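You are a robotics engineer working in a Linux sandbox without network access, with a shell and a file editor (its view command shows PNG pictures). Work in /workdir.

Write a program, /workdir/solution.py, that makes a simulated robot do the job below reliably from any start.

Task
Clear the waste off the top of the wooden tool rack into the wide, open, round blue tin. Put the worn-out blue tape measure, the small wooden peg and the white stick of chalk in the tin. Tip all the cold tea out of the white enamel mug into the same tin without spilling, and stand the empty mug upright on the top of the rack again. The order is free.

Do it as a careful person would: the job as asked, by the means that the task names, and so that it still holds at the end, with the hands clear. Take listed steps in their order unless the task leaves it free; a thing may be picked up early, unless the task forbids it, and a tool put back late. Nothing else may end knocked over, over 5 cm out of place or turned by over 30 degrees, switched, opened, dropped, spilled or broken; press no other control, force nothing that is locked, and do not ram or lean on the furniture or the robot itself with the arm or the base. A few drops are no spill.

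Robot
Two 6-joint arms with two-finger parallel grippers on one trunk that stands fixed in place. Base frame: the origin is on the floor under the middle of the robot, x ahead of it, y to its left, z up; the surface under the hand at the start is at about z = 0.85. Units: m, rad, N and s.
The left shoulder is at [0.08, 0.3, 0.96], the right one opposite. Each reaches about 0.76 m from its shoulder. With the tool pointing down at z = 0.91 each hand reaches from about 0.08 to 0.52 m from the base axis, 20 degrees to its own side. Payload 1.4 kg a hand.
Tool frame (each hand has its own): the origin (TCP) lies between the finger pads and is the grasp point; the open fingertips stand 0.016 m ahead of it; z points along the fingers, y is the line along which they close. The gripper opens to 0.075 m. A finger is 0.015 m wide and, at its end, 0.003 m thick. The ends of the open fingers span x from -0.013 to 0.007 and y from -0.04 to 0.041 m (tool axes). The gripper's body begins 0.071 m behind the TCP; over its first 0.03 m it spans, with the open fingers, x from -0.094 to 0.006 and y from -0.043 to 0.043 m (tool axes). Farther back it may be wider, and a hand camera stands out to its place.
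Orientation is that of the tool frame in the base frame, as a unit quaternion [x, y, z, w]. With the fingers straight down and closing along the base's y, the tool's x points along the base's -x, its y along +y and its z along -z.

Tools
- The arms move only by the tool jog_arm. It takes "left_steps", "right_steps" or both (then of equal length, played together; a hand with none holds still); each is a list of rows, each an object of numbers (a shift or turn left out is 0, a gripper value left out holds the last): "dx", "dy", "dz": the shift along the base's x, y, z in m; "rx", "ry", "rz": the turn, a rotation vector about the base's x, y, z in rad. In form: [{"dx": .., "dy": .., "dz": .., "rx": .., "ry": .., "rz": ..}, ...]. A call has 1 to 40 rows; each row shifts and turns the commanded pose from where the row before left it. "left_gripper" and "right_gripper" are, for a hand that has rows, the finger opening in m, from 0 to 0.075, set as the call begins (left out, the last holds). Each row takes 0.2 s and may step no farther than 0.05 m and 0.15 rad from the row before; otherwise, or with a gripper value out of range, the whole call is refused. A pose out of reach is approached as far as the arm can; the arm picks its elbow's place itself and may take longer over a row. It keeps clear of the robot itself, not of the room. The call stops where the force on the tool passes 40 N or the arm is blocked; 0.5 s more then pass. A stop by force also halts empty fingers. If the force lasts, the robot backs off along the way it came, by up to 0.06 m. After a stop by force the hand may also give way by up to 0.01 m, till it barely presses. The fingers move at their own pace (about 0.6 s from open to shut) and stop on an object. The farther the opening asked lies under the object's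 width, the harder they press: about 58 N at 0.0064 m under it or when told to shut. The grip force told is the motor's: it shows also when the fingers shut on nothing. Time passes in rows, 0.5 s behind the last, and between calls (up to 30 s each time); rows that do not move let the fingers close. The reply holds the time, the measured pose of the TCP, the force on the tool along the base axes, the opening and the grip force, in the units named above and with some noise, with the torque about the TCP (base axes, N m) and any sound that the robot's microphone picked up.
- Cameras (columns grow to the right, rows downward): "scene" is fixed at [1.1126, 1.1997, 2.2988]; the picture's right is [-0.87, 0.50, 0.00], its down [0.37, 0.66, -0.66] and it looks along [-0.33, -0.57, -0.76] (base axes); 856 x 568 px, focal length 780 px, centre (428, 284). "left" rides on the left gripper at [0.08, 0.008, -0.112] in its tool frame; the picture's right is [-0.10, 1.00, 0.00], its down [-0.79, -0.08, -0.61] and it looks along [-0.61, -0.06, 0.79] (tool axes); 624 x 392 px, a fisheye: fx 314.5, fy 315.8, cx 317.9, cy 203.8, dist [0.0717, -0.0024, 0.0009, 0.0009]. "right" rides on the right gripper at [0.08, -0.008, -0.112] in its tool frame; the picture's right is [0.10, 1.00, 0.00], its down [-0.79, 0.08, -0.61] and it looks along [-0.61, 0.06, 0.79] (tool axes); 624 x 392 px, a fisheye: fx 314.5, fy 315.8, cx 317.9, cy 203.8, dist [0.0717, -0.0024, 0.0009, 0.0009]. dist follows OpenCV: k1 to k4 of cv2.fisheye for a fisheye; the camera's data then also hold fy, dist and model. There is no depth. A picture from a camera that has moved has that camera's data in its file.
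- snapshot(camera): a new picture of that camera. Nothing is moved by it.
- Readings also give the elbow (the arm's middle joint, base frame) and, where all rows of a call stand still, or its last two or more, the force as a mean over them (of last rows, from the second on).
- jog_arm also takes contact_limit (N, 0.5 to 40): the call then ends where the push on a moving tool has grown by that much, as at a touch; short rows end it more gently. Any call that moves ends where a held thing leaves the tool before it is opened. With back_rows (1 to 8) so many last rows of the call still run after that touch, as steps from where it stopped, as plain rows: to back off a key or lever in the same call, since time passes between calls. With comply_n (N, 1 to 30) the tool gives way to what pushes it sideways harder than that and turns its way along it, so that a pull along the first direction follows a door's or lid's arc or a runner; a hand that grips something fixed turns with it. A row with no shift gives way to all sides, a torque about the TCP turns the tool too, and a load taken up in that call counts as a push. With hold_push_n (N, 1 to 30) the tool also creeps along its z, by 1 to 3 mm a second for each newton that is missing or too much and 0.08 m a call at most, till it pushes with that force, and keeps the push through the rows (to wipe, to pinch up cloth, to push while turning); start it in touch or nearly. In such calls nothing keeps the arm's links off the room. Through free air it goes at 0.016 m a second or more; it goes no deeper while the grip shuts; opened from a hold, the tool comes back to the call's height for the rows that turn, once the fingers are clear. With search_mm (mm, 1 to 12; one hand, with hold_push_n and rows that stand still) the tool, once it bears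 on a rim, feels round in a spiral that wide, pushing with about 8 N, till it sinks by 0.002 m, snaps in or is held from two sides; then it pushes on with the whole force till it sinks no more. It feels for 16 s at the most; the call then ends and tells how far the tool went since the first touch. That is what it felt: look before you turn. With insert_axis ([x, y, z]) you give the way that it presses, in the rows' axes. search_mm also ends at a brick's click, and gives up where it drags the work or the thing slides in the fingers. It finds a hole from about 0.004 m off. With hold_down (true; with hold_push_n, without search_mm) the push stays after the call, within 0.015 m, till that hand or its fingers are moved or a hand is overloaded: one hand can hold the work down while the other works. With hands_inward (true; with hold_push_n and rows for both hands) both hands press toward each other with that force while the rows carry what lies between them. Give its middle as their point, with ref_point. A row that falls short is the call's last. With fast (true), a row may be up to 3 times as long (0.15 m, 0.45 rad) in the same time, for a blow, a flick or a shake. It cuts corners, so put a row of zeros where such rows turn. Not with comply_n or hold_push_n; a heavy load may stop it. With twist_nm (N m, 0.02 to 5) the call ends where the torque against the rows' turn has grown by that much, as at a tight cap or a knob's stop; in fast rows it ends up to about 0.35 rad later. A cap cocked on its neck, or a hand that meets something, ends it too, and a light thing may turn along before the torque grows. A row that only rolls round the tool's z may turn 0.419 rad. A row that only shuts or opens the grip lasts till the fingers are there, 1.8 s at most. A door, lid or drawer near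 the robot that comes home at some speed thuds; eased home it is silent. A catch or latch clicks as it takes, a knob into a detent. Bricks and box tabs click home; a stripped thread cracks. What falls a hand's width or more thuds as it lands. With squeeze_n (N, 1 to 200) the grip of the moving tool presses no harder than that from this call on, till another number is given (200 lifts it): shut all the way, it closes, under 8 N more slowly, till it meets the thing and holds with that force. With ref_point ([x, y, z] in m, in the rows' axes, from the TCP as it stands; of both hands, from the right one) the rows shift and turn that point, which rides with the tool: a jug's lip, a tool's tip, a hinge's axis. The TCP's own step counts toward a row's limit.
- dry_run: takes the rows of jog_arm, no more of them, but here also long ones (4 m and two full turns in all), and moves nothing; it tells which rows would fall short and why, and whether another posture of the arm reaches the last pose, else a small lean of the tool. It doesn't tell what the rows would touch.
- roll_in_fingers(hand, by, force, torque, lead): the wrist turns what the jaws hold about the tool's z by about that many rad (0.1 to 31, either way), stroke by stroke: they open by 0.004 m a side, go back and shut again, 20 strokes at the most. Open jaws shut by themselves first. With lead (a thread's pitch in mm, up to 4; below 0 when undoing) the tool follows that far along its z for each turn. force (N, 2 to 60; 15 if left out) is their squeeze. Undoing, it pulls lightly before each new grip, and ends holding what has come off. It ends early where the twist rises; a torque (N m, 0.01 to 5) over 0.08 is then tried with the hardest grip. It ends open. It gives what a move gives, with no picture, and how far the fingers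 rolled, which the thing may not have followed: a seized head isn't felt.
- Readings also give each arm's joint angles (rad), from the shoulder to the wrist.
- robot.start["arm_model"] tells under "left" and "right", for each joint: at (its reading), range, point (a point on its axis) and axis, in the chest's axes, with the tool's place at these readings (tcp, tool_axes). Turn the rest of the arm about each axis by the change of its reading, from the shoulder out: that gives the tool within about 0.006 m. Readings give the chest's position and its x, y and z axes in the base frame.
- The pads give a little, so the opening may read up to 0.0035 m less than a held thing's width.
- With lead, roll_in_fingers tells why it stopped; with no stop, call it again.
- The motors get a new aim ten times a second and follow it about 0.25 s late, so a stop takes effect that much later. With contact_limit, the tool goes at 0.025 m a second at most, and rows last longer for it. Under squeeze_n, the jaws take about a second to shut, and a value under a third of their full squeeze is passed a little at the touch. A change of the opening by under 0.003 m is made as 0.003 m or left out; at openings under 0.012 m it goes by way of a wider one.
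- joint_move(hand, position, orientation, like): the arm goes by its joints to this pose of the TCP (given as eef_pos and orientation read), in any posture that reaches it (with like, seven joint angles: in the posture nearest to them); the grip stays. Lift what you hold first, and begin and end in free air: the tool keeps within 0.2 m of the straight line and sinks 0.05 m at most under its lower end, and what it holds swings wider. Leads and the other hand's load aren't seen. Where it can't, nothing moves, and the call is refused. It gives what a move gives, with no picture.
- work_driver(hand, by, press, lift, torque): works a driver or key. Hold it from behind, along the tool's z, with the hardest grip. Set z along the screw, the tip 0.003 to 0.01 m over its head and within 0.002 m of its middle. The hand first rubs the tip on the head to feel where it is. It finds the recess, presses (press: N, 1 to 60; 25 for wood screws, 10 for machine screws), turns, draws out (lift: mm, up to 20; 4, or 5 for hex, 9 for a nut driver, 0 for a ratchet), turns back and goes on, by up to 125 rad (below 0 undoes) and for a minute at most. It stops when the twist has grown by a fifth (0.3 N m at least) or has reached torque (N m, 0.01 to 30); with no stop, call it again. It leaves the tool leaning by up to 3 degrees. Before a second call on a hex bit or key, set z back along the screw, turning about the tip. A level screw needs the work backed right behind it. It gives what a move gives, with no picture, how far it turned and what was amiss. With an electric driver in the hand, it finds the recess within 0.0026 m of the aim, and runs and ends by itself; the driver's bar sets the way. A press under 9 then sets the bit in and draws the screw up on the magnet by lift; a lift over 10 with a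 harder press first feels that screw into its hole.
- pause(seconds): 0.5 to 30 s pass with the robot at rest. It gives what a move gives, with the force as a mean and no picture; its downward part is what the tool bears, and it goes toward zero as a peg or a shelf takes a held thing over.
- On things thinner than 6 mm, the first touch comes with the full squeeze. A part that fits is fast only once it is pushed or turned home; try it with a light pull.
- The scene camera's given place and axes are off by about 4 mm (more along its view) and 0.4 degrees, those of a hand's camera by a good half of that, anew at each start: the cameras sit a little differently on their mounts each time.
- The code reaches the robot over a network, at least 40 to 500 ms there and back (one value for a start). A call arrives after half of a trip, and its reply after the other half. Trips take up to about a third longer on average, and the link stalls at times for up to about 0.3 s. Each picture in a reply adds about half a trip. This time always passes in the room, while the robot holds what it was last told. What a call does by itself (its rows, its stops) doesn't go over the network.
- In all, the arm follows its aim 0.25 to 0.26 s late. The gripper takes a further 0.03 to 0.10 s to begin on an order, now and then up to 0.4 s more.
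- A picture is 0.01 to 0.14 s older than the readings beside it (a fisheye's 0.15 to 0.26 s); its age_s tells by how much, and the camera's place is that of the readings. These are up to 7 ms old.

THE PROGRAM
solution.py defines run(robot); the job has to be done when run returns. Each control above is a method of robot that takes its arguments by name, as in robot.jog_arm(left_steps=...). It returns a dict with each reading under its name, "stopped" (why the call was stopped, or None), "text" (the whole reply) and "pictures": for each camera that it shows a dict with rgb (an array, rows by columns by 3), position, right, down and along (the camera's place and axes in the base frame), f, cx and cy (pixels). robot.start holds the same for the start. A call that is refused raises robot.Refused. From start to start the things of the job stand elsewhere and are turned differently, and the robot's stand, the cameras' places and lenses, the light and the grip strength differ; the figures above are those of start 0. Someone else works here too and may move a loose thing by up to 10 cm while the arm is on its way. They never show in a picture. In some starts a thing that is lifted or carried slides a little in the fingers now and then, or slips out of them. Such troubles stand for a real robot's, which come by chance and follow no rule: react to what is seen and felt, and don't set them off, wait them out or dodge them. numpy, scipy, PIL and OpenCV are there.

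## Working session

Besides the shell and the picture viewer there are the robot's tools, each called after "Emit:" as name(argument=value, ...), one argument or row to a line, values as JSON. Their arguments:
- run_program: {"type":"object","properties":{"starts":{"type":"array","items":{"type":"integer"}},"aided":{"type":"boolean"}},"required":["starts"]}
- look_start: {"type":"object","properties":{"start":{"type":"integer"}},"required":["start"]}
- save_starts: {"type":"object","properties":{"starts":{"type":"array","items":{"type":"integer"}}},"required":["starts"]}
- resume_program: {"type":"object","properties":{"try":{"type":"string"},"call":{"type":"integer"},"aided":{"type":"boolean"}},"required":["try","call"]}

Start 0 reads:
time_s: 0.0
left_eef_pos: [0.3981, 0.3005, 0.8855]
left_orientation: [0.0, 1.0, -0.004, 0.003]
left_force: [0.2, 0.1, -0.7]
left_moment: [0.02, 0.01, -0.02]
left_width: 0.075
left_gripper_force: 0.0
left_joint angles: [-0.005, 0.466, 0.0, 1.627, 1.044, 1.564, -0.005]
left_elbow: [0.199, 0.301, 1.1961]
right_eef_pos: [0.3977, -0.297, 0.8844]
right_orientation: [-0.004, 1.0, 0.003, 0.001]
right_force: [-0.8, 0.5, -0.1]
right_moment: [-0.03, -0.01, -0.01]
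right_width: 0.075
right_gripper_force: 0.0
right_joint angles: [0.007, 0.468, 0.0, 1.628, 1.044, 1.566, -0.003]
right_elbow: [0.199, -0.2992, 1.196]
chest position: [0.0001, 0.0, 0.9598]
chest axes: [[1.0, 0.0, 0.0], [0.0, 1.0, 0.0], [0.0, 0.0, 1.0]]
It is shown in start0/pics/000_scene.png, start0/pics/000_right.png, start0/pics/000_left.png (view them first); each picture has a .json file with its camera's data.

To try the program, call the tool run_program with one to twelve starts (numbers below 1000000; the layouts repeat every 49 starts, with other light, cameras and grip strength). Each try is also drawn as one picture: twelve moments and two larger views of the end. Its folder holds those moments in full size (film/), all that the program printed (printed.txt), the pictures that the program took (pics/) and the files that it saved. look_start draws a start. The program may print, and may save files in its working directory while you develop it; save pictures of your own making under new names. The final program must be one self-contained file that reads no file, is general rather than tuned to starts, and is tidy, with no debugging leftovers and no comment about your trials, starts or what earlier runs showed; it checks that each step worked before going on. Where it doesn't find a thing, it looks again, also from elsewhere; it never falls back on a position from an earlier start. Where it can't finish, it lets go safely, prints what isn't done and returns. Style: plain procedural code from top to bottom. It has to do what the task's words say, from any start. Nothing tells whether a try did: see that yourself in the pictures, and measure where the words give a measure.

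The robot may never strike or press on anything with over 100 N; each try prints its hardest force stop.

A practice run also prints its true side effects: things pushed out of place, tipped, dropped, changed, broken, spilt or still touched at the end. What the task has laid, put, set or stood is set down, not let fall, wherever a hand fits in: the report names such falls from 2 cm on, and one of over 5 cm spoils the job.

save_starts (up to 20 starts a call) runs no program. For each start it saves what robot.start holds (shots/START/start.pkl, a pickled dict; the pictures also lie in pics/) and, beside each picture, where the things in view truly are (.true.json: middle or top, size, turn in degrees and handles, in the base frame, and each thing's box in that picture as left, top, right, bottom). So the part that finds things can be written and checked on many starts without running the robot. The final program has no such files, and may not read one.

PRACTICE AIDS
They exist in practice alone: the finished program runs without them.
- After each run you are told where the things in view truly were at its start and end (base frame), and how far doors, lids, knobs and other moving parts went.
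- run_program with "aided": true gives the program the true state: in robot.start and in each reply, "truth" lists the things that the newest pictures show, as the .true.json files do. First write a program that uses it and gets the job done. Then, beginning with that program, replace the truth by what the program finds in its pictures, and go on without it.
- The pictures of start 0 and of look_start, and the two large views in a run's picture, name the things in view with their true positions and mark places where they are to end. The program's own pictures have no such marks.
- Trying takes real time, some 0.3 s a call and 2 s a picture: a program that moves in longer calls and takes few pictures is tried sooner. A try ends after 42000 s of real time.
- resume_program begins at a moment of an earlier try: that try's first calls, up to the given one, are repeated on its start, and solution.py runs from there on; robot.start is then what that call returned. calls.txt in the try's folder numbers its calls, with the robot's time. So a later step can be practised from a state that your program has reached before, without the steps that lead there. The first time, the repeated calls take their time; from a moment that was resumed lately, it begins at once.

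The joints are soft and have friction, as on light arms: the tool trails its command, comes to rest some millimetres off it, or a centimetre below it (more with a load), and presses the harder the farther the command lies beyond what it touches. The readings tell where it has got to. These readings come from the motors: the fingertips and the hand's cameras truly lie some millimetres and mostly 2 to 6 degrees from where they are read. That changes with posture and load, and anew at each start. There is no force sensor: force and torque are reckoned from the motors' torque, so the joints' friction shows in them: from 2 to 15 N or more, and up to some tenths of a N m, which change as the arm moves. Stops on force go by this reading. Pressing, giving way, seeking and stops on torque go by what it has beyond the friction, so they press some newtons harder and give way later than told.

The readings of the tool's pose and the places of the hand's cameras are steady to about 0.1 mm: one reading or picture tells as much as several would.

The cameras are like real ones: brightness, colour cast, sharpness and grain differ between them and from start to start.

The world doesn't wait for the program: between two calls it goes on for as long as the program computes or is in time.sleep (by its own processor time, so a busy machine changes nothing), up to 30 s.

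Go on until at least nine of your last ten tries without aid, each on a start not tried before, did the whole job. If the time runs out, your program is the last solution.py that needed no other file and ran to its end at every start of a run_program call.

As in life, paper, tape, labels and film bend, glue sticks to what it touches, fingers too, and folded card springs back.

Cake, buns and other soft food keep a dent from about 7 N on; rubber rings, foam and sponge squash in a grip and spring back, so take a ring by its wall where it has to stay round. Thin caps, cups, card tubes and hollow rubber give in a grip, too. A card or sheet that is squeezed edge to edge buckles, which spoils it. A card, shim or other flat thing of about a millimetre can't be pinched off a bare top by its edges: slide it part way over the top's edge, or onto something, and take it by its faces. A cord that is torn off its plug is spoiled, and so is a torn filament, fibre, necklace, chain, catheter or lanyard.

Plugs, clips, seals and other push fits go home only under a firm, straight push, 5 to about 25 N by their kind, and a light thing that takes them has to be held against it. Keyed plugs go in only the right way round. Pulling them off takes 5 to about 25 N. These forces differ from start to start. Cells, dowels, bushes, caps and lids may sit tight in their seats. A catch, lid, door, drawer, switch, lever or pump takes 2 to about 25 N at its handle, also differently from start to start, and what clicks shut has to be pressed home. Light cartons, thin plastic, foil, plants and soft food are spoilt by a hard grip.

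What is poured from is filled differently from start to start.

```bash
cd /workdir; ls -laR . | head -50; cat start0/pics/*.json; nproc; free -g; python3 -V; pip list 2>/dev/null
```

```text
.:
total 16
drwxr-xr-x  4 agent agent 4096 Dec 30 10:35 .
drwxr-xr-x 22 root  root  4096 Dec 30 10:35 ..
drwxr-xr-x  2 agent agent 4096 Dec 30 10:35 pics
drwxr-xr-x  3 agent agent 4096 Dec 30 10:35 start0

./pics:
total 8
drwxr-xr-x 2 agent agent 4096 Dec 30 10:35 .
drwxr-xr-x 4 agent agent 4096 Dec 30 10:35 ..

./start0:
total 12
drwxr-xr-x 3 agent agent 4096 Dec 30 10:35 .
drwxr-xr-x 4 agent agent 4096 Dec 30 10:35 ..
drwxr-xr-x 2 agent agent 4096 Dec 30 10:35 pics

./start0/pics:
total 1288
drwxr-xr-x 2 agent agent   4096 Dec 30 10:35 .
drwxr-xr-x 3 agent agent   4096 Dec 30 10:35 ..
-rw-r--r-- 1 agent agent    276 Jan  1  1970 000_left.json
-rw-r--r-- 1 agent agent 318872 Jan  1  1970 000_left.png
-rw-r--r-- 1 agent agent    275 Jan  1  1970 000_right.json
-rw-r--r-- 1 agent agent 306973 Jan  1  1970 000_right.png
-rw-r--r-- 1 agent agent    198 Jan  1  1970 000_scene.json
-rw-r--r-- 1 agent agent 669739 Jan  1  1970 000_scene.png
{"position": [0.3177, 0.3094, 0.9961], "right": [0.1008, 0.9949, -0.0054], "down": [0.7821, -0.0759, 0.6184], "along": [0.6149, -0.0665, -0.7859], "f": 314.5, "cx": 317.9, "cy": 203.8, "fy": 315.8, "dist": [0.0717, -0.0024, 0.0009, 0.0009], "model": "fisheye", "age_s": 0.187}{"position": [0.3179, -0.3061, 0.9971], "right": [-0.1044, 0.9946, 0.0063], "down": [0.7841, 0.0784, 0.6157], "along": [0.6118, 0.0692, -0.7879], "f": 314.5, "cx": 317.9, "cy": 203.8, "fy": 315.8, "dist": [0.0717, -0.0024, 0.0009, 0.0009], "model": "fisheye", "age_s": 0.169}{"position": [1.1126, 1.1997, 2.2988], "right": [-0.8681, 0.4963, 0.0], "down": [0.3749, 0.6558, -0.6553], "along":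 [-0.3252, -0.5688, -0.7554], "f": 780.3, "cx": 428.0, "cy": 284.0, "age_s": 0.028}2
               total        used        free      shared  buff/cache   available
Mem:               3           0           3           0           0           3
Swap:              0           0           0
Python 3.13.15
```

View /workdir/start0/pics/000_scene.png

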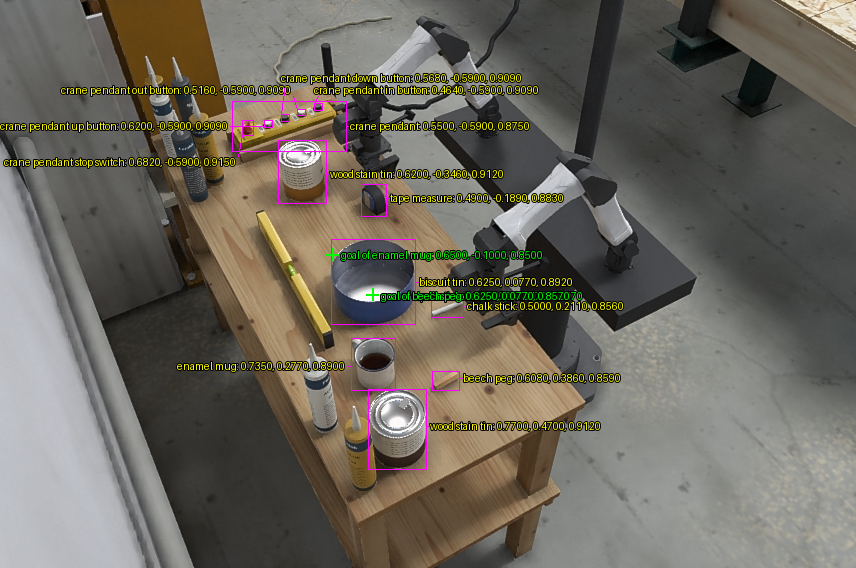

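View /workdir/start0/pics/000_right.png

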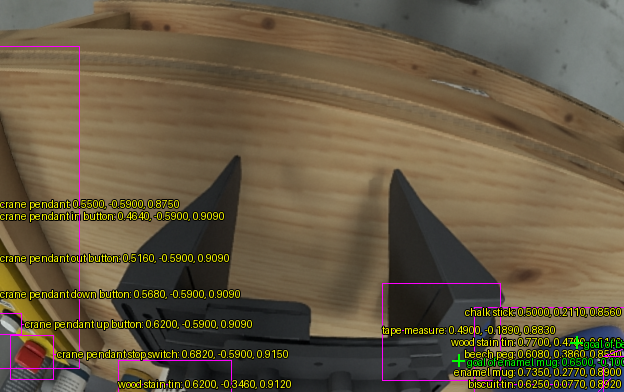

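View /workdir/start0/pics/000_left.png

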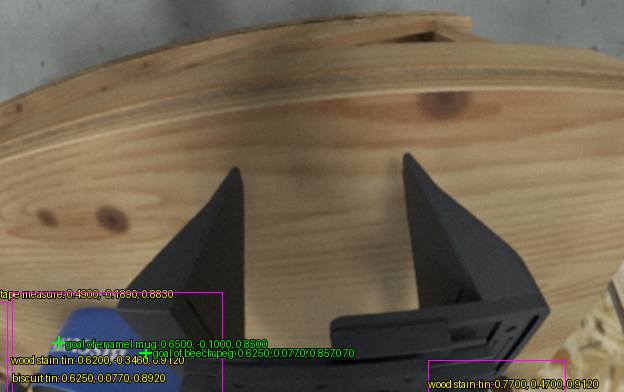

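Emit:
save_starts(
  starts=[0,1,2,3,4,5,6,7,8,9,10,11,12,13,14,15,16,17,18,19],
)

```text
shots/0: start.pkl, pics/000_scene.true.json, pics/000_right.true.json, pics/000_left.true.json
shots/1: start.pkl, pics/000_scene.true.json, pics/000_right.true.json, pics/000_left.true.json
shots/2: start.pkl, pics/000_scene.true.json, pics/000_right.true.json, pics/000_left.true.json
shots/3: start.pkl, pics/000_scene.true.json, pics/000_right.true.json, pics/000_left.true.json
shots/4: start.pkl, pics/000_scene.true.json, pics/000_right.true.json, pics/000_left.true.json
shots/5: start.pkl, pics/000_scene.true.json, pics/000_right.true.json, pics/000_left.true.json
shots/6: start.pkl, pics/000_scene.true.json, pics/000_right.true.json, pics/000_left.true.json
shots/7: start.pkl, pics/000_scene.true.json, pics/000_right.true.json, pics/000_left.true.json
shots/8: start.pkl, pics/000_scene.true.json, pics/000_right.true.json, pics/000_left.true.json
shots/9: start.pkl, pics/000_scene.true.json, pics/000_right.true.json, pics/000_left.true.json
shots/10: start.pkl, pics/000_scene.true.json, pics/000_right.true.json, pics/000_left.true.json
shots/11: start.pkl, pics/000_scene.true.json, pics/000_right.true.json, pics/000_left.true.json
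shots/12: start.pkl, pics/000_scene.true.json, pics/000_right.true.json, pics/000_left.true.json
shots/13: start.pkl, pics/000_scene.true.json, pics/000_right.true.json, pics/000_left.true.json
shots/14: start.pkl, pics/000_scene.true.json, pics/000_right.true.json, pics/000_left.true.json
shots/15: start.pkl, pics/000_scene.true.json, pics/000_right.true.json, pics/000_left.true.json
shots/16: start.pkl, pics/000_scene.true.json, pics/000_right.true.json, pics/000_left.true.json
shots/17: start.pkl, pics/000_scene.true.json, pics/000_right.true.json, pics/000_left.true.json
shots/18: start.pkl, pics/000_scene.true.json, pics/000_right.true.json, pics/000_left.true.json
shots/19: start.pkl, pics/000_scene.true.json, pics/000_right.true.json, pics/000_left.true.json
```

```bash
cd /workdir; ls -R shots | head -40; ls pics | head; python3 -c "
import numpy, scipy, cv2, PIL; print(numpy.__version__, scipy.__version__, cv2.__version__, PIL.__version__)"; python3 -c "import torch" ; python3 -c "import sklearn"; python3 -c "import matplotlib"; which gcc g++ cc
```

```text
shots:
0
1
10
11
12
13
14
15
16
17
18
19
2
3
4
5
6
7
8
9

shots/0:
pics
start.pkl

shots/0/pics:
000_left.json
000_left.png
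000_left.true.json
000_right.json
000_right.png
000_right.true.json
000_scene.json
000_scene.png
000_scene.true.json

shots/1:
pics
start.pkl
2.3.5 1.16.1 4.12.0 12.3.0
Traceback (most recent call last):
  File "<string>", line 1, in <module>
    import torch
ModuleNotFoundError: No module named 'torch'
Traceback (most recent call last):
  File "<string>", line 1, in <module>
    import sklearn
ModuleNotFoundError: No module named 'sklearn'
Traceback (most recent call last):
  File "<string>", line 1, in <module>
    import matplotlib
ModuleNotFoundError: No module named 'matplotlib'
which: no gcc in (/usr/local/sbin:/usr/local/bin:/usr/sbin:/usr/bin:/sbin:/bin)
which: no g++ in (/usr/local/sbin:/usr/local/bin:/usr/sbin:/usr/bin:/sbin:/bin)
which: no cc in (/usr/local/sbin:/usr/local/bin:/usr/sbin:/usr/bin:/sbin:/bin)
```

Emit:
save_starts(
  starts=[20,21,22,23,24,25,26,27,28,29,30,31,32,33,34,35,36,37,38,39],
)

```text
shots/20: start.pkl, pics/000_scene.true.json, pics/000_right.true.json, pics/000_left.true.json
shots/21: start.pkl, pics/000_scene.true.json, pics/000_right.true.json, pics/000_left.true.json
shots/22: start.pkl, pics/000_scene.true.json, pics/000_right.true.json, pics/000_left.true.json
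shots/23: start.pkl, pics/000_scene.true.json, pics/000_right.true.json, pics/000_left.true.json
shots/24: start.pkl, pics/000_scene.true.json, pics/000_right.true.json, pics/000_left.true.json
shots/25: start.pkl, pics/000_scene.true.json, pics/000_right.true.json, pics/000_left.true.json
shots/26: start.pkl, pics/000_scene.true.json, pics/000_right.true.json, pics/000_left.true.json
shots/27: start.pkl, pics/000_scene.true.json, pics/000_right.true.json, pics/000_left.true.json
shots/28: start.pkl, pics/000_scene.true.json, pics/000_right.true.json, pics/000_left.true.json
shots/29: start.pkl, pics/000_scene.true.json, pics/000_right.true.json, pics/000_left.true.json
shots/30: start.pkl, pics/000_scene.true.json, pics/000_right.true.json, pics/000_left.true.json
shots/31: start.pkl, pics/000_scene.true.json, pics/000_right.true.json, pics/000_left.true.json
shots/32: start.pkl, pics/000_scene.true.json, pics/000_right.true.json, pics/000_left.true.json
shots/33: start.pkl, pics/000_scene.true.json, pics/000_right.true.json, pics/000_left.true.json
shots/34: start.pkl, pics/000_scene.true.json, pics/000_right.true.json, pics/000_left.true.json
shots/35: start.pkl, pics/000_scene.true.json, pics/000_right.true.json, pics/000_left.true.json
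shots/36: start.pkl, pics/000_scene.true.json, pics/000_right.true.json, pics/000_left.true.json
shots/37: start.pkl, pics/000_scene.true.json, pics/000_right.true.json, pics/000_left.true.json
shots/38: start.pkl, pics/000_scene.true.json, pics/000_right.true.json, pics/000_left.true.json
shots/39: start.pkl, pics/000_scene.true.json, pics/000_right.true.json, pics/000_left.true.json
```

```bash
cd /workdir; cat shots/0/pics/000_scene.true.json; echo; python3 -c "
import pickle
s=pickle.load(open('shots/0/start.pkl','rb'))
for k,v in s.items():
    if k=='pictures':
        for c,p in v.items(): print(c,{a:(b if a!='rgb' else b.shape) for a,b in p.items()})
    else: print(k,repr(v))
"
```

```text
{"time_s": 0.0, "things": [{"name": "tape measure", "centre": [0.49, -0.189, 0.883], "size": [0.072, 0.032, 0.067], "yaw": -81.0, "tilt": 1, "foot_top_z": [0.85, 0.917], "box": [361, 184, 386, 216]}, {"name": "biscuit tin", "centre": [0.625, 0.077, 0.892], "size": [0.196, 0.196, 0.085], "yaw": -91.0, "tilt": 0, "foot_top_z": [0.85, 0.935], "box": [331, 239, 415, 324]}, {"name": "chalk stick", "centre": [0.5, 0.211, 0.856], "size": [0.08, 0.012, 0.011], "yaw": 177.0, "tilt": 0, "foot_top_z": [0.85, 0.861], "box": [431, 300, 463, 317]}, {"name": "beech peg", "centre": [0.608, 0.386, 0.859], "size": [0.06, 0.02, 0.017], "yaw": 4.0, "tilt": 0, "foot_top_z": [0.85, 0.867], "box": [432, 371, 459, 390]}, {"name": "enamel mug", "centre": [0.735, 0.277, 0.89], "size": [0.118, 0.086, 0.08], "yaw": -76.0, "tilt": 0, "foot_top_z": [0.85, 0.93], "handles": [[0.748, 0.222, 0.901]], "box": [351, 338, 395, 390]}, {"name": "tool rack top", "top": [0.65, -0.1, 0.85], "size": [1.12, 0.48], "yaw": -90.0}, {"name": "wood stain tin", "centre": [0.62, -0.346, 0.912], "size": [0.11, 0.11, 0.125], "yaw":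 -90.0, "tilt": 0, "foot_top_z": [0.85, 0.975], "box": [278, 140, 326, 203]}, {"name": "crane pendant in button", "centre": [0.464, -0.59, 0.909], "handles": [[0.464, -0.59, 0.914]], "moves": "slides", "axis": [0.0, 0.0, -1.0], "now": -0.0, "shut_open": [0.0, 0.004], "box": [314, 103, 322, 110]}, {"name": "crane pendant out button", "centre": [0.516, -0.59, 0.909], "handles": [[0.516, -0.59, 0.914]], "moves": "slides", "axis": [0.0, 0.0, -1.0], "now": -0.0, "shut_open": [0.0, 0.004], "box": [297, 109, 305, 115]}, {"name": "crane pendant", "centre": [0.55, -0.59, 0.875], "size": [0.072, 0.34, 0.05], "yaw": -90.0, "tilt": 0, "foot_top_z": [0.85, 0.9], "box": [232, 101, 346, 151]}, {"name": "crane pendant down button", "centre": [0.568, -0.59, 0.909], "handles": [[0.568, -0.59, 0.914]], "moves": "slides", "axis": [0.0, 0.0, -1.0], "now": -0.0, "shut_open": [0.0, 0.004], "box": [281, 114, 289, 121]}, {"name": "crane pendant up button", "centre": [0.62, -0.59, 0.909], "handles": [[0.62, -0.59, 0.914]], "moves": "slides", "axis": [0.0, 0.0, -1.0], "now": -0.0, "shut_open": [0.0, 0.004], "box": [264, 120, 272, 127]}, {"name": "wood stain tin", "centre": [0.77, 0.47, 0.912], "size": [0.11, 0.11, 0.125], "yaw": -60.0, "tilt": 0, "foot_top_z": [0.85, 0.975], "box": [368, 389, 426, 469]}, {"name": "crane pendant stop switch", "centre": [0.682, -0.59, 0.915], "handles": [[0.682, -0.59, 0.922]], "moves": "turns", "axis": [0.0, 0.0, -1.0], "pivot": [0.682, -0.59, 0.9], "now": 0.0, "shut_open": [0.0, 90.0], "box": [242, 120, 253, 135]}]}
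stopped None
text 'time_s: 0.0\nleft_eef_pos: [0.3981, 0.3005, 0.8855]\nleft_orientation: [0.0, 1.0, -0.004, 0.003]\nleft_force: [0.2, 0.1, -0.7]\nleft_moment: [0.02, 0.01, -0.02]\nleft_width: 0.075\nleft_gripper_force: 0.0\nleft_joint angles: [-0.005, 0.466, 0.0, 1.627, 1.044, 1.564, -0.005]\nleft_elbow: [0.199, 0.301, 1.1961]\nright_eef_pos: [0.3977, -0.297, 0.8844]\nright_orientation: [-0.004, 1.0, 0.003, 0.001]\nright_force: [-0.8, 0.5, -0.1]\nright_moment: [-0.03, -0.01, -0.01]\nright_width: 0.075\nright_gripper_force: 0.0\nright_joint angles: [0.007, 0.468, 0.0, 1.628, 1.044, 1.566, -0.003]\nright_elbow: [0.199, -0.2992, 1.196]\nchest position: [0.0001, 0.0, 0.9598]\nchest axes: [[1.0, 0.0, 0.0], [0.0, 1.0, 0.0], [0.0, 0.0, 1.0]]'
time_s 0.0
left_eef_pos [0.3981, 0.3005, 0.8855]
left_orientation [0.0, 1.0, -0.004, 0.003]
left_force [0.2, 0.1, -0.7]
left_moment [0.02, 0.01, -0.02]
left_width 0.075
left_gripper_force 0.0
left_joint angles [-0.005, 0.466, 0.0, 1.627, 1.044, 1.564, -0.005]
left_elbow [0.199, 0.301, 1.1961]
right_eef_pos [0.3977, -0.297, 0.8844]
right_orientation [-0.004, 1.0, 0.003, 0.001]
right_force [-0.8, 0.5, -0.1]
right_moment [-0.03, -0.01, -0.01]
right_width 0.075
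right_gripper_force 0.0
right_joint angles [0.007, 0.468, 0.0, 1.628, 1.044, 1.566, -0.003]
right_elbow [0.199, -0.2992, 1.196]
chest position [0.0001, 0.0, 0.9598]
chest axes [[1.0, 0.0, 0.0], [0.0, 1.0, 0.0], [0.0, 0.0, 1.0]]
scene {'position': array([1.1126, 1.1997, 2.2988]), 'right': array([-0.8681,  0.4963,  0.    ]), 'down': array([ 0.3749,  0.6558, -0.6553]), 'along': array([-0.3252, -0.5688, -0.7554]), 'f': 780.3, 'cx': 428.0, 'cy': 284.0, 'age_s': 0.028, 'rgb': (568, 856, 3)}
right {'position': array([ 0.3179, -0.3061,  0.9971]), 'right': array([-0.1044,  0.9946,  0.0063]), 'down': array([0.7841, 0.0784, 0.6157]), 'along': array([ 0.6118,  0.0692, -0.7879]), 'f': 314.5, 'cx': 317.9, 'cy': 203.8, 'fy': 315.8, 'dist': array([ 0.0717, -0.0024,  0.0009,  0.0009]), 'model': 'fisheye', 'age_s': 0.169, 'rgb': (392, 624, 3)}
left {'position': array([0.3177, 0.3094, 0.9961]), 'right': array([ 0.1008,  0.9949, -0.0054]), 'down': array([ 0.7821, -0.0759,  0.6184]), 'along': array([ 0.6149, -0.0665, -0.7859]), 'f': 314.5, 'cx': 317.9, 'cy': 203.8, 'fy': 315.8, 'dist': array([ 0.0717, -0.0024,  0.0009,  0.0009]), 'model': 'fisheye', 'age_s': 0.187, 'rgb': (392, 624, 3)}
arm_model {'left': {'at': [-0.00471, 0.46565, 0.0, 1.62595, 1.04423, 1.56399, -0.00559], 'range': [[-2.58309, 3.01942], [-1.53589, 2.05949], [0.0, 0.0], [0.03491, 3.05433], [-1.53589, 1.53589], [0.03491, 3.10669], [-2.05949, 2.05949]], 'point': [[0.06, 0.3, -0.0409], [0.08, 0.3001, 0.0], [0.08, 0.3001, 0.0], [0.1985, 0.3006, 0.2359], [0.4409, 0.3018, 0.166], [0.4808, 0.302, 0.0923], [0.4415, 0.3016, 0.0567]], 'axis': [[0.0, 0.0, -1.0], [-0.0047, 1.0, 0.0], [0.0, 0.0, 0.0], [-0.0047, 1.0, 0.0], [-0.0047, 1.0, 0.0], [1.0, 0.0047, 0.0058], [-0.0059, 0.0068, 1.0]], 'slides': [False, False, False, False, False, False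, False], 'tcp': [0.3983, 0.3007, -0.0745], 'tool_axes': [[-1.0, 0.0009, -0.0059], [0.0009, 1.0, -0.0068], [0.0059, -0.0068, -1.0]]}, 'right': {'at': [0.00628, 0.46792, 0.0, 1.62787, 1.04336, 1.56469, -0.00297], 'range': [[-2.58309, 3.01942], [-1.53589, 2.05949], [0.0, 0.0], [0.03491, 3.05433], [-1.53589, 1.53589], [0.03491, 3.10669], [-2.05949, 2.05949]], 'point': [[0.06, -0.3, -0.0409], [0.08, -0.2998, 0.0], [0.08, -0.2998, 0.0], [0.1991, -0.2991, 0.2356], [0.4411, -0.2976, 0.1648], [0.4808, -0.2973, 0.0909], [0.4414, -0.2974, 0.0555]], 'axis': [[0.0, 0.0, 1.0], [-0.0063, 1.0, 0.0], [0.0, 0.0, 0.0], [-0.0063, 1.0, 0.0], [-0.0063, 1.0, 0.0], [-1.0, -0.0063, -0.0026], [0.0025, 0.0061, -1.0]], 'slides': [False, False, False, False, False, False, False], 'tcp': [0.3977, -0.297, -0.0756], 'tool_axes': [[-1.0, -0.0094, -0.0026], [-0.0094, 0.9999, 0.0061], [0.0025, 0.0061, -1.0]]}}
```

Emit:
save_starts(
  starts=[40,41,42,43,44,45,46,47,48,49,50,51,52,53,54,55,56,57,58,59],
)

```text
shots/40: start.pkl, pics/000_scene.true.json, pics/000_right.true.json, pics/000_left.true.json
shots/41: start.pkl, pics/000_scene.true.json, pics/000_right.true.json, pics/000_left.true.json
shots/42: start.pkl, pics/000_scene.true.json, pics/000_right.true.json, pics/000_left.true.json
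shots/43: start.pkl, pics/000_scene.true.json, pics/000_right.true.json, pics/000_left.true.json
shots/44: start.pkl, pics/000_scene.true.json, pics/000_right.true.json, pics/000_left.true.json
shots/45: start.pkl, pics/000_scene.true.json, pics/000_right.true.json, pics/000_left.true.json
shots/46: start.pkl, pics/000_scene.true.json, pics/000_right.true.json, pics/000_left.true.json
shots/47: start.pkl, pics/000_scene.true.json, pics/000_right.true.json, pics/000_left.true.json
shots/48: start.pkl, pics/000_scene.true.json, pics/000_right.true.json, pics/000_left.true.json
shots/49: start.pkl, pics/000_scene.true.json, pics/000_right.true.json, pics/000_left.true.json
shots/50: start.pkl, pics/000_scene.true.json, pics/000_right.true.json, pics/000_left.true.json
shots/51: start.pkl, pics/000_scene.true.json, pics/000_right.true.json, pics/000_left.true.json
shots/52: start.pkl, pics/000_scene.true.json, pics/000_right.true.json, pics/000_left.true.json
shots/53: start.pkl, pics/000_scene.true.json, pics/000_right.true.json, pics/000_left.true.json
shots/54: start.pkl, pics/000_scene.true.json, pics/000_right.true.json, pics/000_left.true.json
shots/55: start.pkl, pics/000_scene.true.json, pics/000_right.true.json, pics/000_left.true.json
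shots/56: start.pkl, pics/000_scene.true.json, pics/000_right.true.json, pics/000_left.true.json
shots/57: start.pkl, pics/000_scene.true.json, pics/000_right.true.json, pics/000_left.true.json
shots/58: start.pkl, pics/000_scene.true.json, pics/000_right.true.json, pics/000_left.true.json
shots/59: start.pkl, pics/000_scene.true.json, pics/000_right.true.json, pics/000_left.true.json
```

```bash
cd /workdir; mkdir -p dev; cat > dev/ls.py <<'E'
import json,glob,sys,numpy as np
for s in range(60):
    try: T=json.load(open(f'shots/{s}/pics/000_scene.true.json'))['things']
    except: continue
    c=json.load(open(f'shots/{s}/pics/000_scene.json'))
    o=f'{s:2d} cam {np.round(c["position"],2)} f{c["f"]:.0f} '
    d={}
    for t in T: d.setdefault(t['name'],[]).append(t)
    for n in ['tool rack top','biscuit tin','enamel mug','tape measure','chalk stick','beech peg']:
        if n not in d: o+=f'| {n} MISSING'; continue
        t=d[n][0]; p=t.get('centre',t.get('top'))
        o+=f'| {n.split()[0][:4]} {p[0]:.2f} {p[1]:.2f} {p[2]:.3f} {t["yaw"]:.0f} '
    print(o)
E
python3 dev/ls.py
```

```text
 0 cam [1.11 1.2  2.3 ] f780 | tool 0.65 -0.10 0.850 -90 | bisc 0.62 0.08 0.892 -91 | enam 0.73 0.28 0.890 -76 | tape 0.49 -0.19 0.883 -81 | chal 0.50 0.21 0.856 177 | beec 0.61 0.39 0.859 4 
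 1 cam [ 1.12 -0.54  1.94] f709 | tool 0.65 -0.15 0.850 -90 | bisc 0.58 -0.01 0.892 76 | enam 0.65 0.24 0.890 120 | tape 0.58 -0.21 0.883 121 | chal 0.47 0.17 0.856 -34 | beec 0.46 0.41 0.859 83 
 2 cam [ 1.06 -0.81  1.89] f729 | tool 0.70 -0.20 0.850 -90 | bisc 0.61 -0.17 0.892 67 | enam 0.80 0.17 0.890 32 | tape 0.66 -0.34 0.883 21 | chal 0.51 0.09 0.856 -125 | beec 0.65 0.09 0.859 -110 
 3 cam [ 0.28 -0.92  1.79] f494 | tool 0.70 -0.15 0.850 -90 | bisc 0.65 -0.07 0.892 -95 | enam 0.68 0.16 0.890 9 | tape 0.57 -0.27 0.883 -113 | chal 0.55 0.13 0.856 36 | beec 0.58 0.34 0.859 69 
 4 cam [ 1.08 -0.75  1.86] f716 | tool 0.65 -0.15 0.850 -90 | bisc 0.49 -0.13 0.892 -90 | enam 0.56 0.15 0.890 -11 | tape 0.49 -0.41 0.883 -133 | chal 0.42 0.27 0.856 121 | beec 0.55 0.37 0.859 174 
 5 cam [0.8  0.51 1.95] f445 | tool 0.65 -0.15 0.850 -90 | bisc 0.55 -0.11 0.892 98 | enam 0.59 0.11 0.890 64 | tape 0.43 -0.44 0.883 34 | chal 0.47 0.07 0.856 -20 | beec 0.42 0.40 0.859 -67 
 6 cam [ 1.11 -0.83  1.74] f750 | tool 0.60 -0.15 0.850 -90 | bisc 0.42 -0.12 0.892 -99 | enam 0.57 0.11 0.890 -177 | tape 0.40 -0.42 0.883 -110 | chal 0.36 0.23 0.856 -123 | beec 0.52 0.30 0.859 128 
 7 cam [ 0.39 -1.05  1.74] f537 | tool 0.60 -0.15 0.850 -90 | bisc 0.42 -0.16 0.892 180 | enam 0.55 0.16 0.890 86 | tape 0.51 -0.31 0.883 -57 | chal 0.39 0.09 0.856 158 | beec 0.45 0.21 0.859 -180 
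 8 cam [1.12 0.51 1.86] f529 | tool rack top MISSING| bisc 0.62 -0.09 0.892 164 | enam 0.65 0.22 0.890 144 | tape 0.56 -0.28 0.883 10 | chal 0.51 0.17 0.856 94 | beec 0.46 0.31 0.859 126 
 9 cam [0.5  0.61 1.9 ] f717 | tool 0.70 -0.15 0.850 -90 | bisc 0.65 -0.13 0.892 -6 | enam 0.70 0.26 0.890 -177 | tape 0.50 -0.24 0.883 -79 | chal 0.53 0.07 0.856 -123 | beec 0.58 0.17 0.859 -38 
10 cam [0.76 0.77 1.76] f681 | tool 0.65 -0.10 0.850 -90 | bisc 0.61 -0.09 0.892 -175 | enam 0.70 0.27 0.890 93 | tape 0.45 -0.45 0.883 85 | chal 0.55 0.04 0.856 -166 | beec 0.55 0.23 0.859 -38 
11 cam [1.13 0.61 1.6 ] f521 | tool 0.65 -0.20 0.850 -90 | bisc 0.54 -0.23 0.892 74 | enam 0.63 0.19 0.890 -84 | tape 0.47 -0.41 0.883 -89 | chal 0.47 0.06 0.856 70 | beec 0.45 0.29 0.859 110 
12 cam [1.11 0.89 1.96] f717 | tool 0.65 -0.15 0.850 -90 | bisc 0.48 -0.03 0.892 168 | enam 0.66 0.21 0.890 -34 | tape 0.45 -0.21 0.883 -42 | chal 0.47 0.19 0.856 110 | beec 0.57 0.35 0.859 -61 
13 cam [0.85 1.   1.62] f768 | tool 0.65 0.05 0.850 -90 | bisc 0.60 -0.09 0.892 9 | enam 0.60 0.40 0.890 -166 | tape 0.47 -0.32 0.883 125 | chal 0.46 0.33 0.856 173 | beec 0.41 0.48 0.859 81 
14 cam [0.52 0.62 1.89] f596 | tool 0.65 -0.15 0.850 -90 | bisc 0.53 -0.03 0.892 76 | enam 0.74 0.23 0.890 -1 | tape 0.46 -0.33 0.883 -147 | chal 0.60 0.21 0.856 87 | beec 0.53 0.41 0.859 102 
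15 cam [ 0.09 -1.06  2.11] f657 | tool 0.65 -0.15 0.850 -90 | bisc 0.52 -0.05 0.892 164 | enam 0.63 0.18 0.890 73 | tape 0.59 -0.29 0.883 133 | chal 0.42 0.12 0.856 11 | beec 0.57 0.34 0.859 73 
16 cam [1.04 0.51 1.83] f527 | tool 0.70 -0.20 0.850 -90 | bisc 0.58 -0.13 0.892 -170 | enam 0.61 0.15 0.890 108 | tape 0.59 -0.32 0.883 -52 | chal 0.59 0.04 0.856 156 | beec 0.48 0.26 0.859 -125 
17 cam [1.03 0.38 1.96] f502 | tool 0.70 -0.15 0.850 -90 | bisc 0.55 -0.20 0.892 28 | enam 0.73 0.23 0.890 -14 | tape 0.64 -0.39 0.883 -20 | chal 0.54 -0.00 0.856 -65 | beec 0.53 0.11 0.859 -70 
18 cam [ 1.07 -0.66  1.9 ] f727 | tool 0.65 -0.15 0.850 -90 | bisc 0.59 0.12 0.892 -91 | enam 0.63 0.30 0.890 84 | tape 0.55 -0.19 0.883 -127 | chal 0.41 0.19 0.856 -97 | beec 0.54 0.42 0.859 53 
19 cam [0.04 0.7  1.65] f720 | tool 0.65 -0.10 0.850 -90 | bisc 0.59 -0.00 0.892 -175 | enam 0.73 0.31 0.890 -101 | tape 0.49 -0.18 0.883 -86 | chal 0.45 0.27 0.856 -4 | beec 0.51 0.42 0.859 27 
20 cam [1.11 0.73 1.6 ] f529 | tool 0.65 -0.10 0.850 -90 | bisc 0.49 0.07 0.892 96 | enam 0.74 0.29 0.890 157 | tape 0.59 -0.17 0.883 -180 | chal 0.45 0.26 0.856 110 | beec 0.48 0.42 0.859 -64 
21 cam [ 0.08 -0.82  1.92] f519 | tool 0.65 -0.20 0.850 -90 | bisc 0.60 -0.17 0.892 -32 | enam 0.56 0.22 0.890 95 | tape 0.41 -0.37 0.883 -91 | chal 0.46 0.08 0.856 150 | beec 0.44 0.30 0.859 66 
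22 cam [0.98 0.34 1.99] f558 | tool 0.65 -0.15 0.850 -90 | bisc 0.61 -0.22 0.892 130 | enam 0.65 0.20 0.890 98 | tape 0.47 -0.45 0.883 -24 | chal 0.50 0.11 0.856 -154 | beec 0.47 0.33 0.859 -4 
23 cam [ 0.4  -1.02  1.7 ] f515 | tool 0.70 -0.10 0.850 -90 | bisc 0.55 -0.02 0.892 -37 | enam 0.69 0.30 0.890 -135 | tape 0.50 -0.22 0.883 53 | chal 0.45 0.24 0.856 101 | beec 0.57 0.32 0.859 -95 
24 cam [0.49 0.54 1.96] f655 | tool 0.65 -0.15 0.850 -90 | bisc 0.45 -0.04 0.892 89 | enam 0.56 0.27 0.890 28 | tape 0.48 -0.32 0.883 -139 | chal 0.43 0.15 0.856 -155 | beec 0.47 0.37 0.859 167 
25 cam [ 1.17 -0.67  1.89] f740 | tool 0.70 -0.15 0.850 -90 | bisc 0.58 -0.03 0.892 -88 | enam 0.80 0.23 0.890 79 | tape 0.67 -0.26 0.883 159 | chal 0.51 0.18 0.856 -171 | beec 0.61 0.29 0.859 -145 
26 cam [ 0.3  -1.07  1.77] f508 | tool 0.65 -0.20 0.850 -90 | bisc 0.61 -0.14 0.892 -56 | enam 0.75 0.18 0.890 -25 | tape 0.42 -0.29 0.883 160 | chal 0.52 0.13 0.856 161 | beec 0.46 0.18 0.859 174 
27 cam [ 0.11 -0.76  1.84] f528 | tool 0.60 -0.10 0.850 -90 | bisc 0.56 -0.16 0.892 -111 | enam 0.61 0.07 0.890 -84 | tape 0.55 -0.35 0.883 -149 | chal 0.43 0.13 0.856 111 | beec 0.50 0.21 0.859 -50 
28 cam [ 0.32 -0.98  1.82] f481 | tool 0.65 -0.15 0.850 -90 | bisc 0.50 -0.04 0.892 -56 | enam 0.61 0.35 0.890 -107 | tape 0.55 -0.25 0.883 155 | chal 0.49 0.16 0.856 -156 | beec 0.41 0.24 0.859 56 
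29 cam [1.06 0.45 1.88] f544 | tool 0.60 -0.10 0.850 -90 | bisc 0.57 0.05 0.892 -10 | enam 0.55 0.32 0.890 35 | tape 0.37 -0.17 0.883 -33 | chal 0.41 0.14 0.856 113 | beec 0.40 0.38 0.859 -100 
30 cam [ 0.26 -0.93  1.74] f502 | tool rack top MISSING| bisc 0.59 -0.07 0.892 4 | enam 0.60 0.15 0.890 -71 | tape 0.53 -0.25 0.883 -21 | chal 0.42 0.12 0.856 -167 | beec 0.57 0.39 0.859 38 
31 cam [0.76 0.67 1.8 ] f780 | tool 0.60 -0.15 0.850 -90 | bisc 0.53 -0.02 0.892 169 | enam 0.58 0.20 0.890 6 | tape 0.48 -0.28 0.883 79 | chal 0.41 0.16 0.856 96 | beec 0.44 0.30 0.859 12 
32 cam [ 0.41 -1.14  1.7 ] f536 | tool 0.65 -0.20 0.850 -90 | bisc 0.49 -0.22 0.892 85 | enam 0.58 0.16 0.890 74 | tape 0.46 -0.40 0.883 -78 | chal 0.42 0.02 0.856 16 | beec 0.42 0.16 0.859 74 
33 cam [1.11 0.62 1.67] f517 | tool 0.65 -0.15 0.850 -90 | bisc 0.64 -0.28 0.892 90 | enam 0.56 0.05 0.890 102 | tape 0.51 -0.33 0.883 -101 | chal 0.44 0.15 0.856 82 | beec 0.52 0.29 0.859 -97 
34 cam [0.75 0.73 1.69] f683 | tool 0.65 -0.20 0.850 -90 | bisc 0.64 -0.17 0.892 -92 | enam 0.66 0.17 0.890 -102 | tape 0.47 -0.23 0.883 55 | chal 0.48 0.31 0.856 -110 | beec 0.41 0.29 0.859 137 
35 cam [ 0.19 -1.01  1.6 ] f571 | tool rack top MISSING| bisc 0.56 -0.03 0.892 -26 | enam 0.69 0.22 0.890 88 | tape 0.46 -0.34 0.883 50 | chal 0.55 0.17 0.856 -56 | beec 0.40 0.44 0.859 -94 
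36 cam [0.4  0.63 1.93] f647 | tool 0.65 -0.10 0.850 -90 | bisc 0.63 -0.18 0.892 97 | enam 0.66 0.12 0.890 -167 | tape 0.42 -0.30 0.883 -130 | chal 0.50 0.02 0.856 118 | beec 0.52 0.38 0.859 83 
37 cam [ 0.01 -0.91  1.72] f513 | tool 0.65 -0.20 0.850 -90 | bisc 0.51 -0.21 0.892 -119 | enam 0.68 0.20 0.890 -4 | tape 0.51 -0.47 0.883 -133 | chal 0.47 0.09 0.856 -6 | beec 0.52 0.17 0.859 46 
38 cam [ 0.38 -1.18  2.11] f622 | tool 0.65 -0.20 0.850 -90 | bisc 0.56 -0.14 0.892 -150 | enam 0.68 0.17 0.890 -116 | tape 0.54 -0.35 0.883 -25 | chal 0.40 0.20 0.856 68 | beec 0.55 0.36 0.859 -11 
39 cam [ 0.35 -0.82  1.98] f499 | tool 0.65 -0.20 0.850 -90 | bisc 0.57 -0.22 0.892 -84 | enam 0.68 0.02 0.890 109 | tape 0.51 -0.50 0.883 -77 | chal 0.41 -0.03 0.856 -31 | beec 0.46 0.20 0.859 -98 
40 cam [0.99 0.75 1.6 ] f515 | tool 0.65 -0.15 0.850 -90 | bisc 0.55 -0.11 0.892 -85 | enam 0.59 0.35 0.890 53 | tape 0.42 -0.27 0.883 90 | chal 0.49 0.05 0.856 41 | beec 0.55 0.22 0.859 71 
41 cam [0.91 0.6  1.87] f514 | tool 0.65 -0.10 0.850 -90 | bisc 0.53 0.05 0.892 6 | enam 0.74 0.29 0.890 -80 | tape 0.55 -0.21 0.883 -27 | chal 0.43 0.29 0.856 -178 | beec 0.59 0.40 0.859 43 
42 cam [ 1.11 -0.74  1.85] f735 | tool 0.65 -0.15 0.850 -90 | bisc 0.61 -0.15 0.892 101 | enam 0.68 0.21 0.890 -156 | tape 0.42 -0.23 0.883 83 | chal 0.41 0.11 0.856 -98 | beec 0.48 0.29 0.859 -99 
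43 cam [0.66 0.55 1.89] f553 | tool 0.65 -0.20 0.850 -90 | bisc 0.54 -0.15 0.892 -77 | enam 0.67 0.17 0.890 177 | tape 0.51 -0.36 0.883 150 | chal 0.55 0.06 0.856 -8 | beec 0.61 0.36 0.859 -179 
44 cam [ 0.2  -0.9   1.89] f509 | tool 0.70 -0.20 0.850 -90 | bisc 0.55 -0.09 0.892 151 | enam 0.72 0.14 0.890 -136 | tape 0.46 -0.36 0.883 28 | chal 0.53 0.13 0.856 -36 | beec 0.45 0.28 0.859 4 
45 cam [1.2  0.69 1.62] f529 | tool 0.70 -0.10 0.850 -90 | bisc 0.60 -0.04 0.892 -59 | enam 0.70 0.30 0.890 -160 | tape 0.61 -0.23 0.883 126 | chal 0.47 0.27 0.856 -88 | beec 0.53 0.30 0.859 -173 
46 cam [0.86 0.74 1.73] f651 | tool 0.70 -0.15 0.850 -90 | bisc 0.53 -0.09 0.892 -161 | enam 0.68 0.13 0.890 110 | tape 0.47 -0.42 0.883 -177 | chal 0.52 0.17 0.856 -10 | beec 0.59 0.37 0.859 70 
47 cam [ 0.09 -0.68  1.97] f504 | tool 0.65 -0.15 0.850 -90 | bisc 0.55 -0.10 0.892 149 | enam 0.68 0.23 0.890 -73 | tape 0.43 -0.29 0.883 -102 | chal 0.41 0.18 0.856 157 | beec 0.53 0.32 0.859 132 
48 cam [1.1  0.56 1.65] f531 | tool 0.60 -0.20 0.850 -90 | bisc 0.45 -0.09 0.892 1 | enam 0.62 0.13 0.890 -129 | tape 0.47 -0.26 0.883 -175 | chal 0.44 0.06 0.856 -156 | beec 0.49 0.29 0.859 -59 
49 cam [ 1.08 -0.77  1.8 ] f745 | tool 0.65 -0.10 0.850 -90 | bisc 0.62 0.08 0.892 -91 | enam 0.73 0.28 0.890 -76 | tape 0.49 -0.19 0.883 -81 | chal 0.50 0.21 0.856 177 | beec 0.61 0.39 0.859 4 
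50 cam [0.89 0.72 1.7 ] f744 | tool 0.65 -0.15 0.850 -90 | bisc 0.58 -0.01 0.892 76 | enam 0.65 0.24 0.890 120 | tape 0.58 -0.21 0.883 121 | chal 0.47 0.17 0.856 -34 | beec 0.46 0.41 0.859 83 
51 cam [ 1.02 -0.85  1.88] f689 | tool 0.70 -0.20 0.850 -90 | bisc 0.61 -0.17 0.892 67 | enam 0.80 0.17 0.890 32 | tape 0.66 -0.34 0.883 21 | chal 0.51 0.09 0.856 -125 | beec 0.65 0.09 0.859 -110 
52 cam [0.86 0.79 1.62] f738 | tool 0.70 -0.15 0.850 -90 | bisc 0.65 -0.07 0.892 -95 | enam 0.68 0.16 0.890 9 | tape 0.57 -0.27 0.883 -113 | chal 0.55 0.13 0.856 36 | beec 0.58 0.34 0.859 69 
53 cam [ 0.48 -1.32  1.96] f702 | tool 0.65 -0.15 0.850 -90 | bisc 0.49 -0.13 0.892 -90 | enam 0.56 0.15 0.890 -11 | tape 0.49 -0.41 0.883 -133 | chal 0.42 0.27 0.856 121 | beec 0.55 0.37 0.859 174 
54 cam [0.75 0.72 1.78] f658 | tool 0.65 -0.15 0.850 -90 | bisc 0.55 -0.11 0.892 98 | enam 0.59 0.11 0.890 65 | tape 0.43 -0.44 0.883 34 | chal 0.47 0.07 0.856 -20 | beec 0.42 0.40 0.859 -67 
55 cam [ 0.   -0.6   1.98] f565 | tool 0.60 -0.15 0.850 -90 | bisc 0.42 -0.12 0.892 -99 | enam 0.57 0.11 0.890 -177 | tape 0.40 -0.42 0.883 -110 | chal 0.36 0.23 0.856 -123 | beec 0.52 0.30 0.859 128 
56 cam [ 0.33 -0.91  1.88] f516 | tool 0.60 -0.15 0.850 -90 | bisc 0.42 -0.16 0.892 180 | enam 0.55 0.16 0.890 86 | tape 0.51 -0.31 0.883 -57 | chal 0.39 0.09 0.856 158 | beec 0.45 0.21 0.859 -180 
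57 cam [0.95 0.81 1.65] f780 | tool rack top MISSING| bisc 0.62 -0.09 0.892 164 | enam 0.65 0.22 0.890 144 | tape 0.56 -0.28 0.883 10 | chal 0.51 0.17 0.856 94 | beec 0.46 0.31 0.859 126 
58 cam [0.92 0.94 2.01] f780 | tool 0.70 -0.15 0.850 -90 | bisc 0.65 -0.13 0.892 -6 | enam 0.70 0.26 0.890 -177 | tape 0.50 -0.24 0.883 -79 | chal 0.53 0.07 0.856 -123 | beec 0.58 0.17 0.859 -38 
59 cam [0.79 0.52 1.98] f462 | tool 0.65 -0.10 0.850 -90 | bisc 0.61 -0.09 0.892 -175 | enam 0.70 0.27 0.890 93 | tape 0.45 -0.45 0.883 85 | chal 0.55 0.04 0.856 -166 | beec 0.55 0.23 0.859 -38 
```

```bash
cd /workdir; cat > dev/mont.py <<'E'
import sys,cv2,numpy as np,pickle
def mont(ims,cols,w=None):
    if w: ims=[cv2.resize(i,(w,int(i.shape[0]*w/i.shape[1])),interpolation=cv2.INTER_AREA) for i in ims]
    H=max(i.shape[0] for i in ims); W=max(i.shape[1] for i in ims)
    rows=(len(ims)+cols-1)//cols
    M=np.zeros((rows*H,cols*W,3),np.uint8)
    for k,i in enumerate(ims):
        M[k//cols*H:k//cols*H+i.shape[0],k%cols*W:k%cols*W+i.shape[1]]=i
    return M
if __name__=='__main__':
    ims=[]
    for s in sys.argv[2:]:
        S=pickle.load(open(f'shots/{s}/start.pkl','rb'))
        i=S['pictures']['scene']['rgb'][:,:,::-1].copy()
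        cv2.putText(i,s,(5,30),0,1,(0,255,255),2); ims.append(i)
    cv2.imwrite(sys.argv[1],mont(ims,2))
E
python3 dev/mont.py dev/m1.png 1 2 3 5 7 13; python3 dev/mont.py dev/m2.png 15 19 21 27 37 48
python3 - <<'E'
import json,collections
d=collections.defaultdict(set)
for s in range(60):
    for c in ['scene','left','right']:
        for t in json.load(open(f'/workdir/shots/{s}/pics/000_{c}.true.json'))['things']:
            d[t['name']].add((tuple(t.get('size',[])),t.get('tilt')))
for k,v in d.items(): print(k,v)
E
```

```text
tape measure {((0.072, 0.032, 0.067), 1)}
biscuit tin {((0.196, 0.196, 0.085), 0)}
chalk stick {((0.08, 0.012, 0.011), 0)}
beech peg {((0.06, 0.02, 0.017), 0)}
enamel mug {((0.118, 0.086, 0.08), 0)}
tool rack top {((1.12, 0.48), None)}
wood stain tin {((0.11, 0.11, 0.125), 0)}
crane pendant in button {((), None)}
crane pendant out button {((), None)}
crane pendant {((0.072, 0.34, 0.05), 0)}
crane pendant down button {((), None)}
crane pendant up button {((), None)}
crane pendant stop switch {((), None)}
spirit level {((0.45, 0.022, 0.052), 0)}
wood screw box {((0.13, 0.09, 0.07), 0)}
sealant cartridge {((0.049, 0.049, 0.285), 0)}
glue cartridge {((0.049, 0.049, 0.285), 0)}
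```

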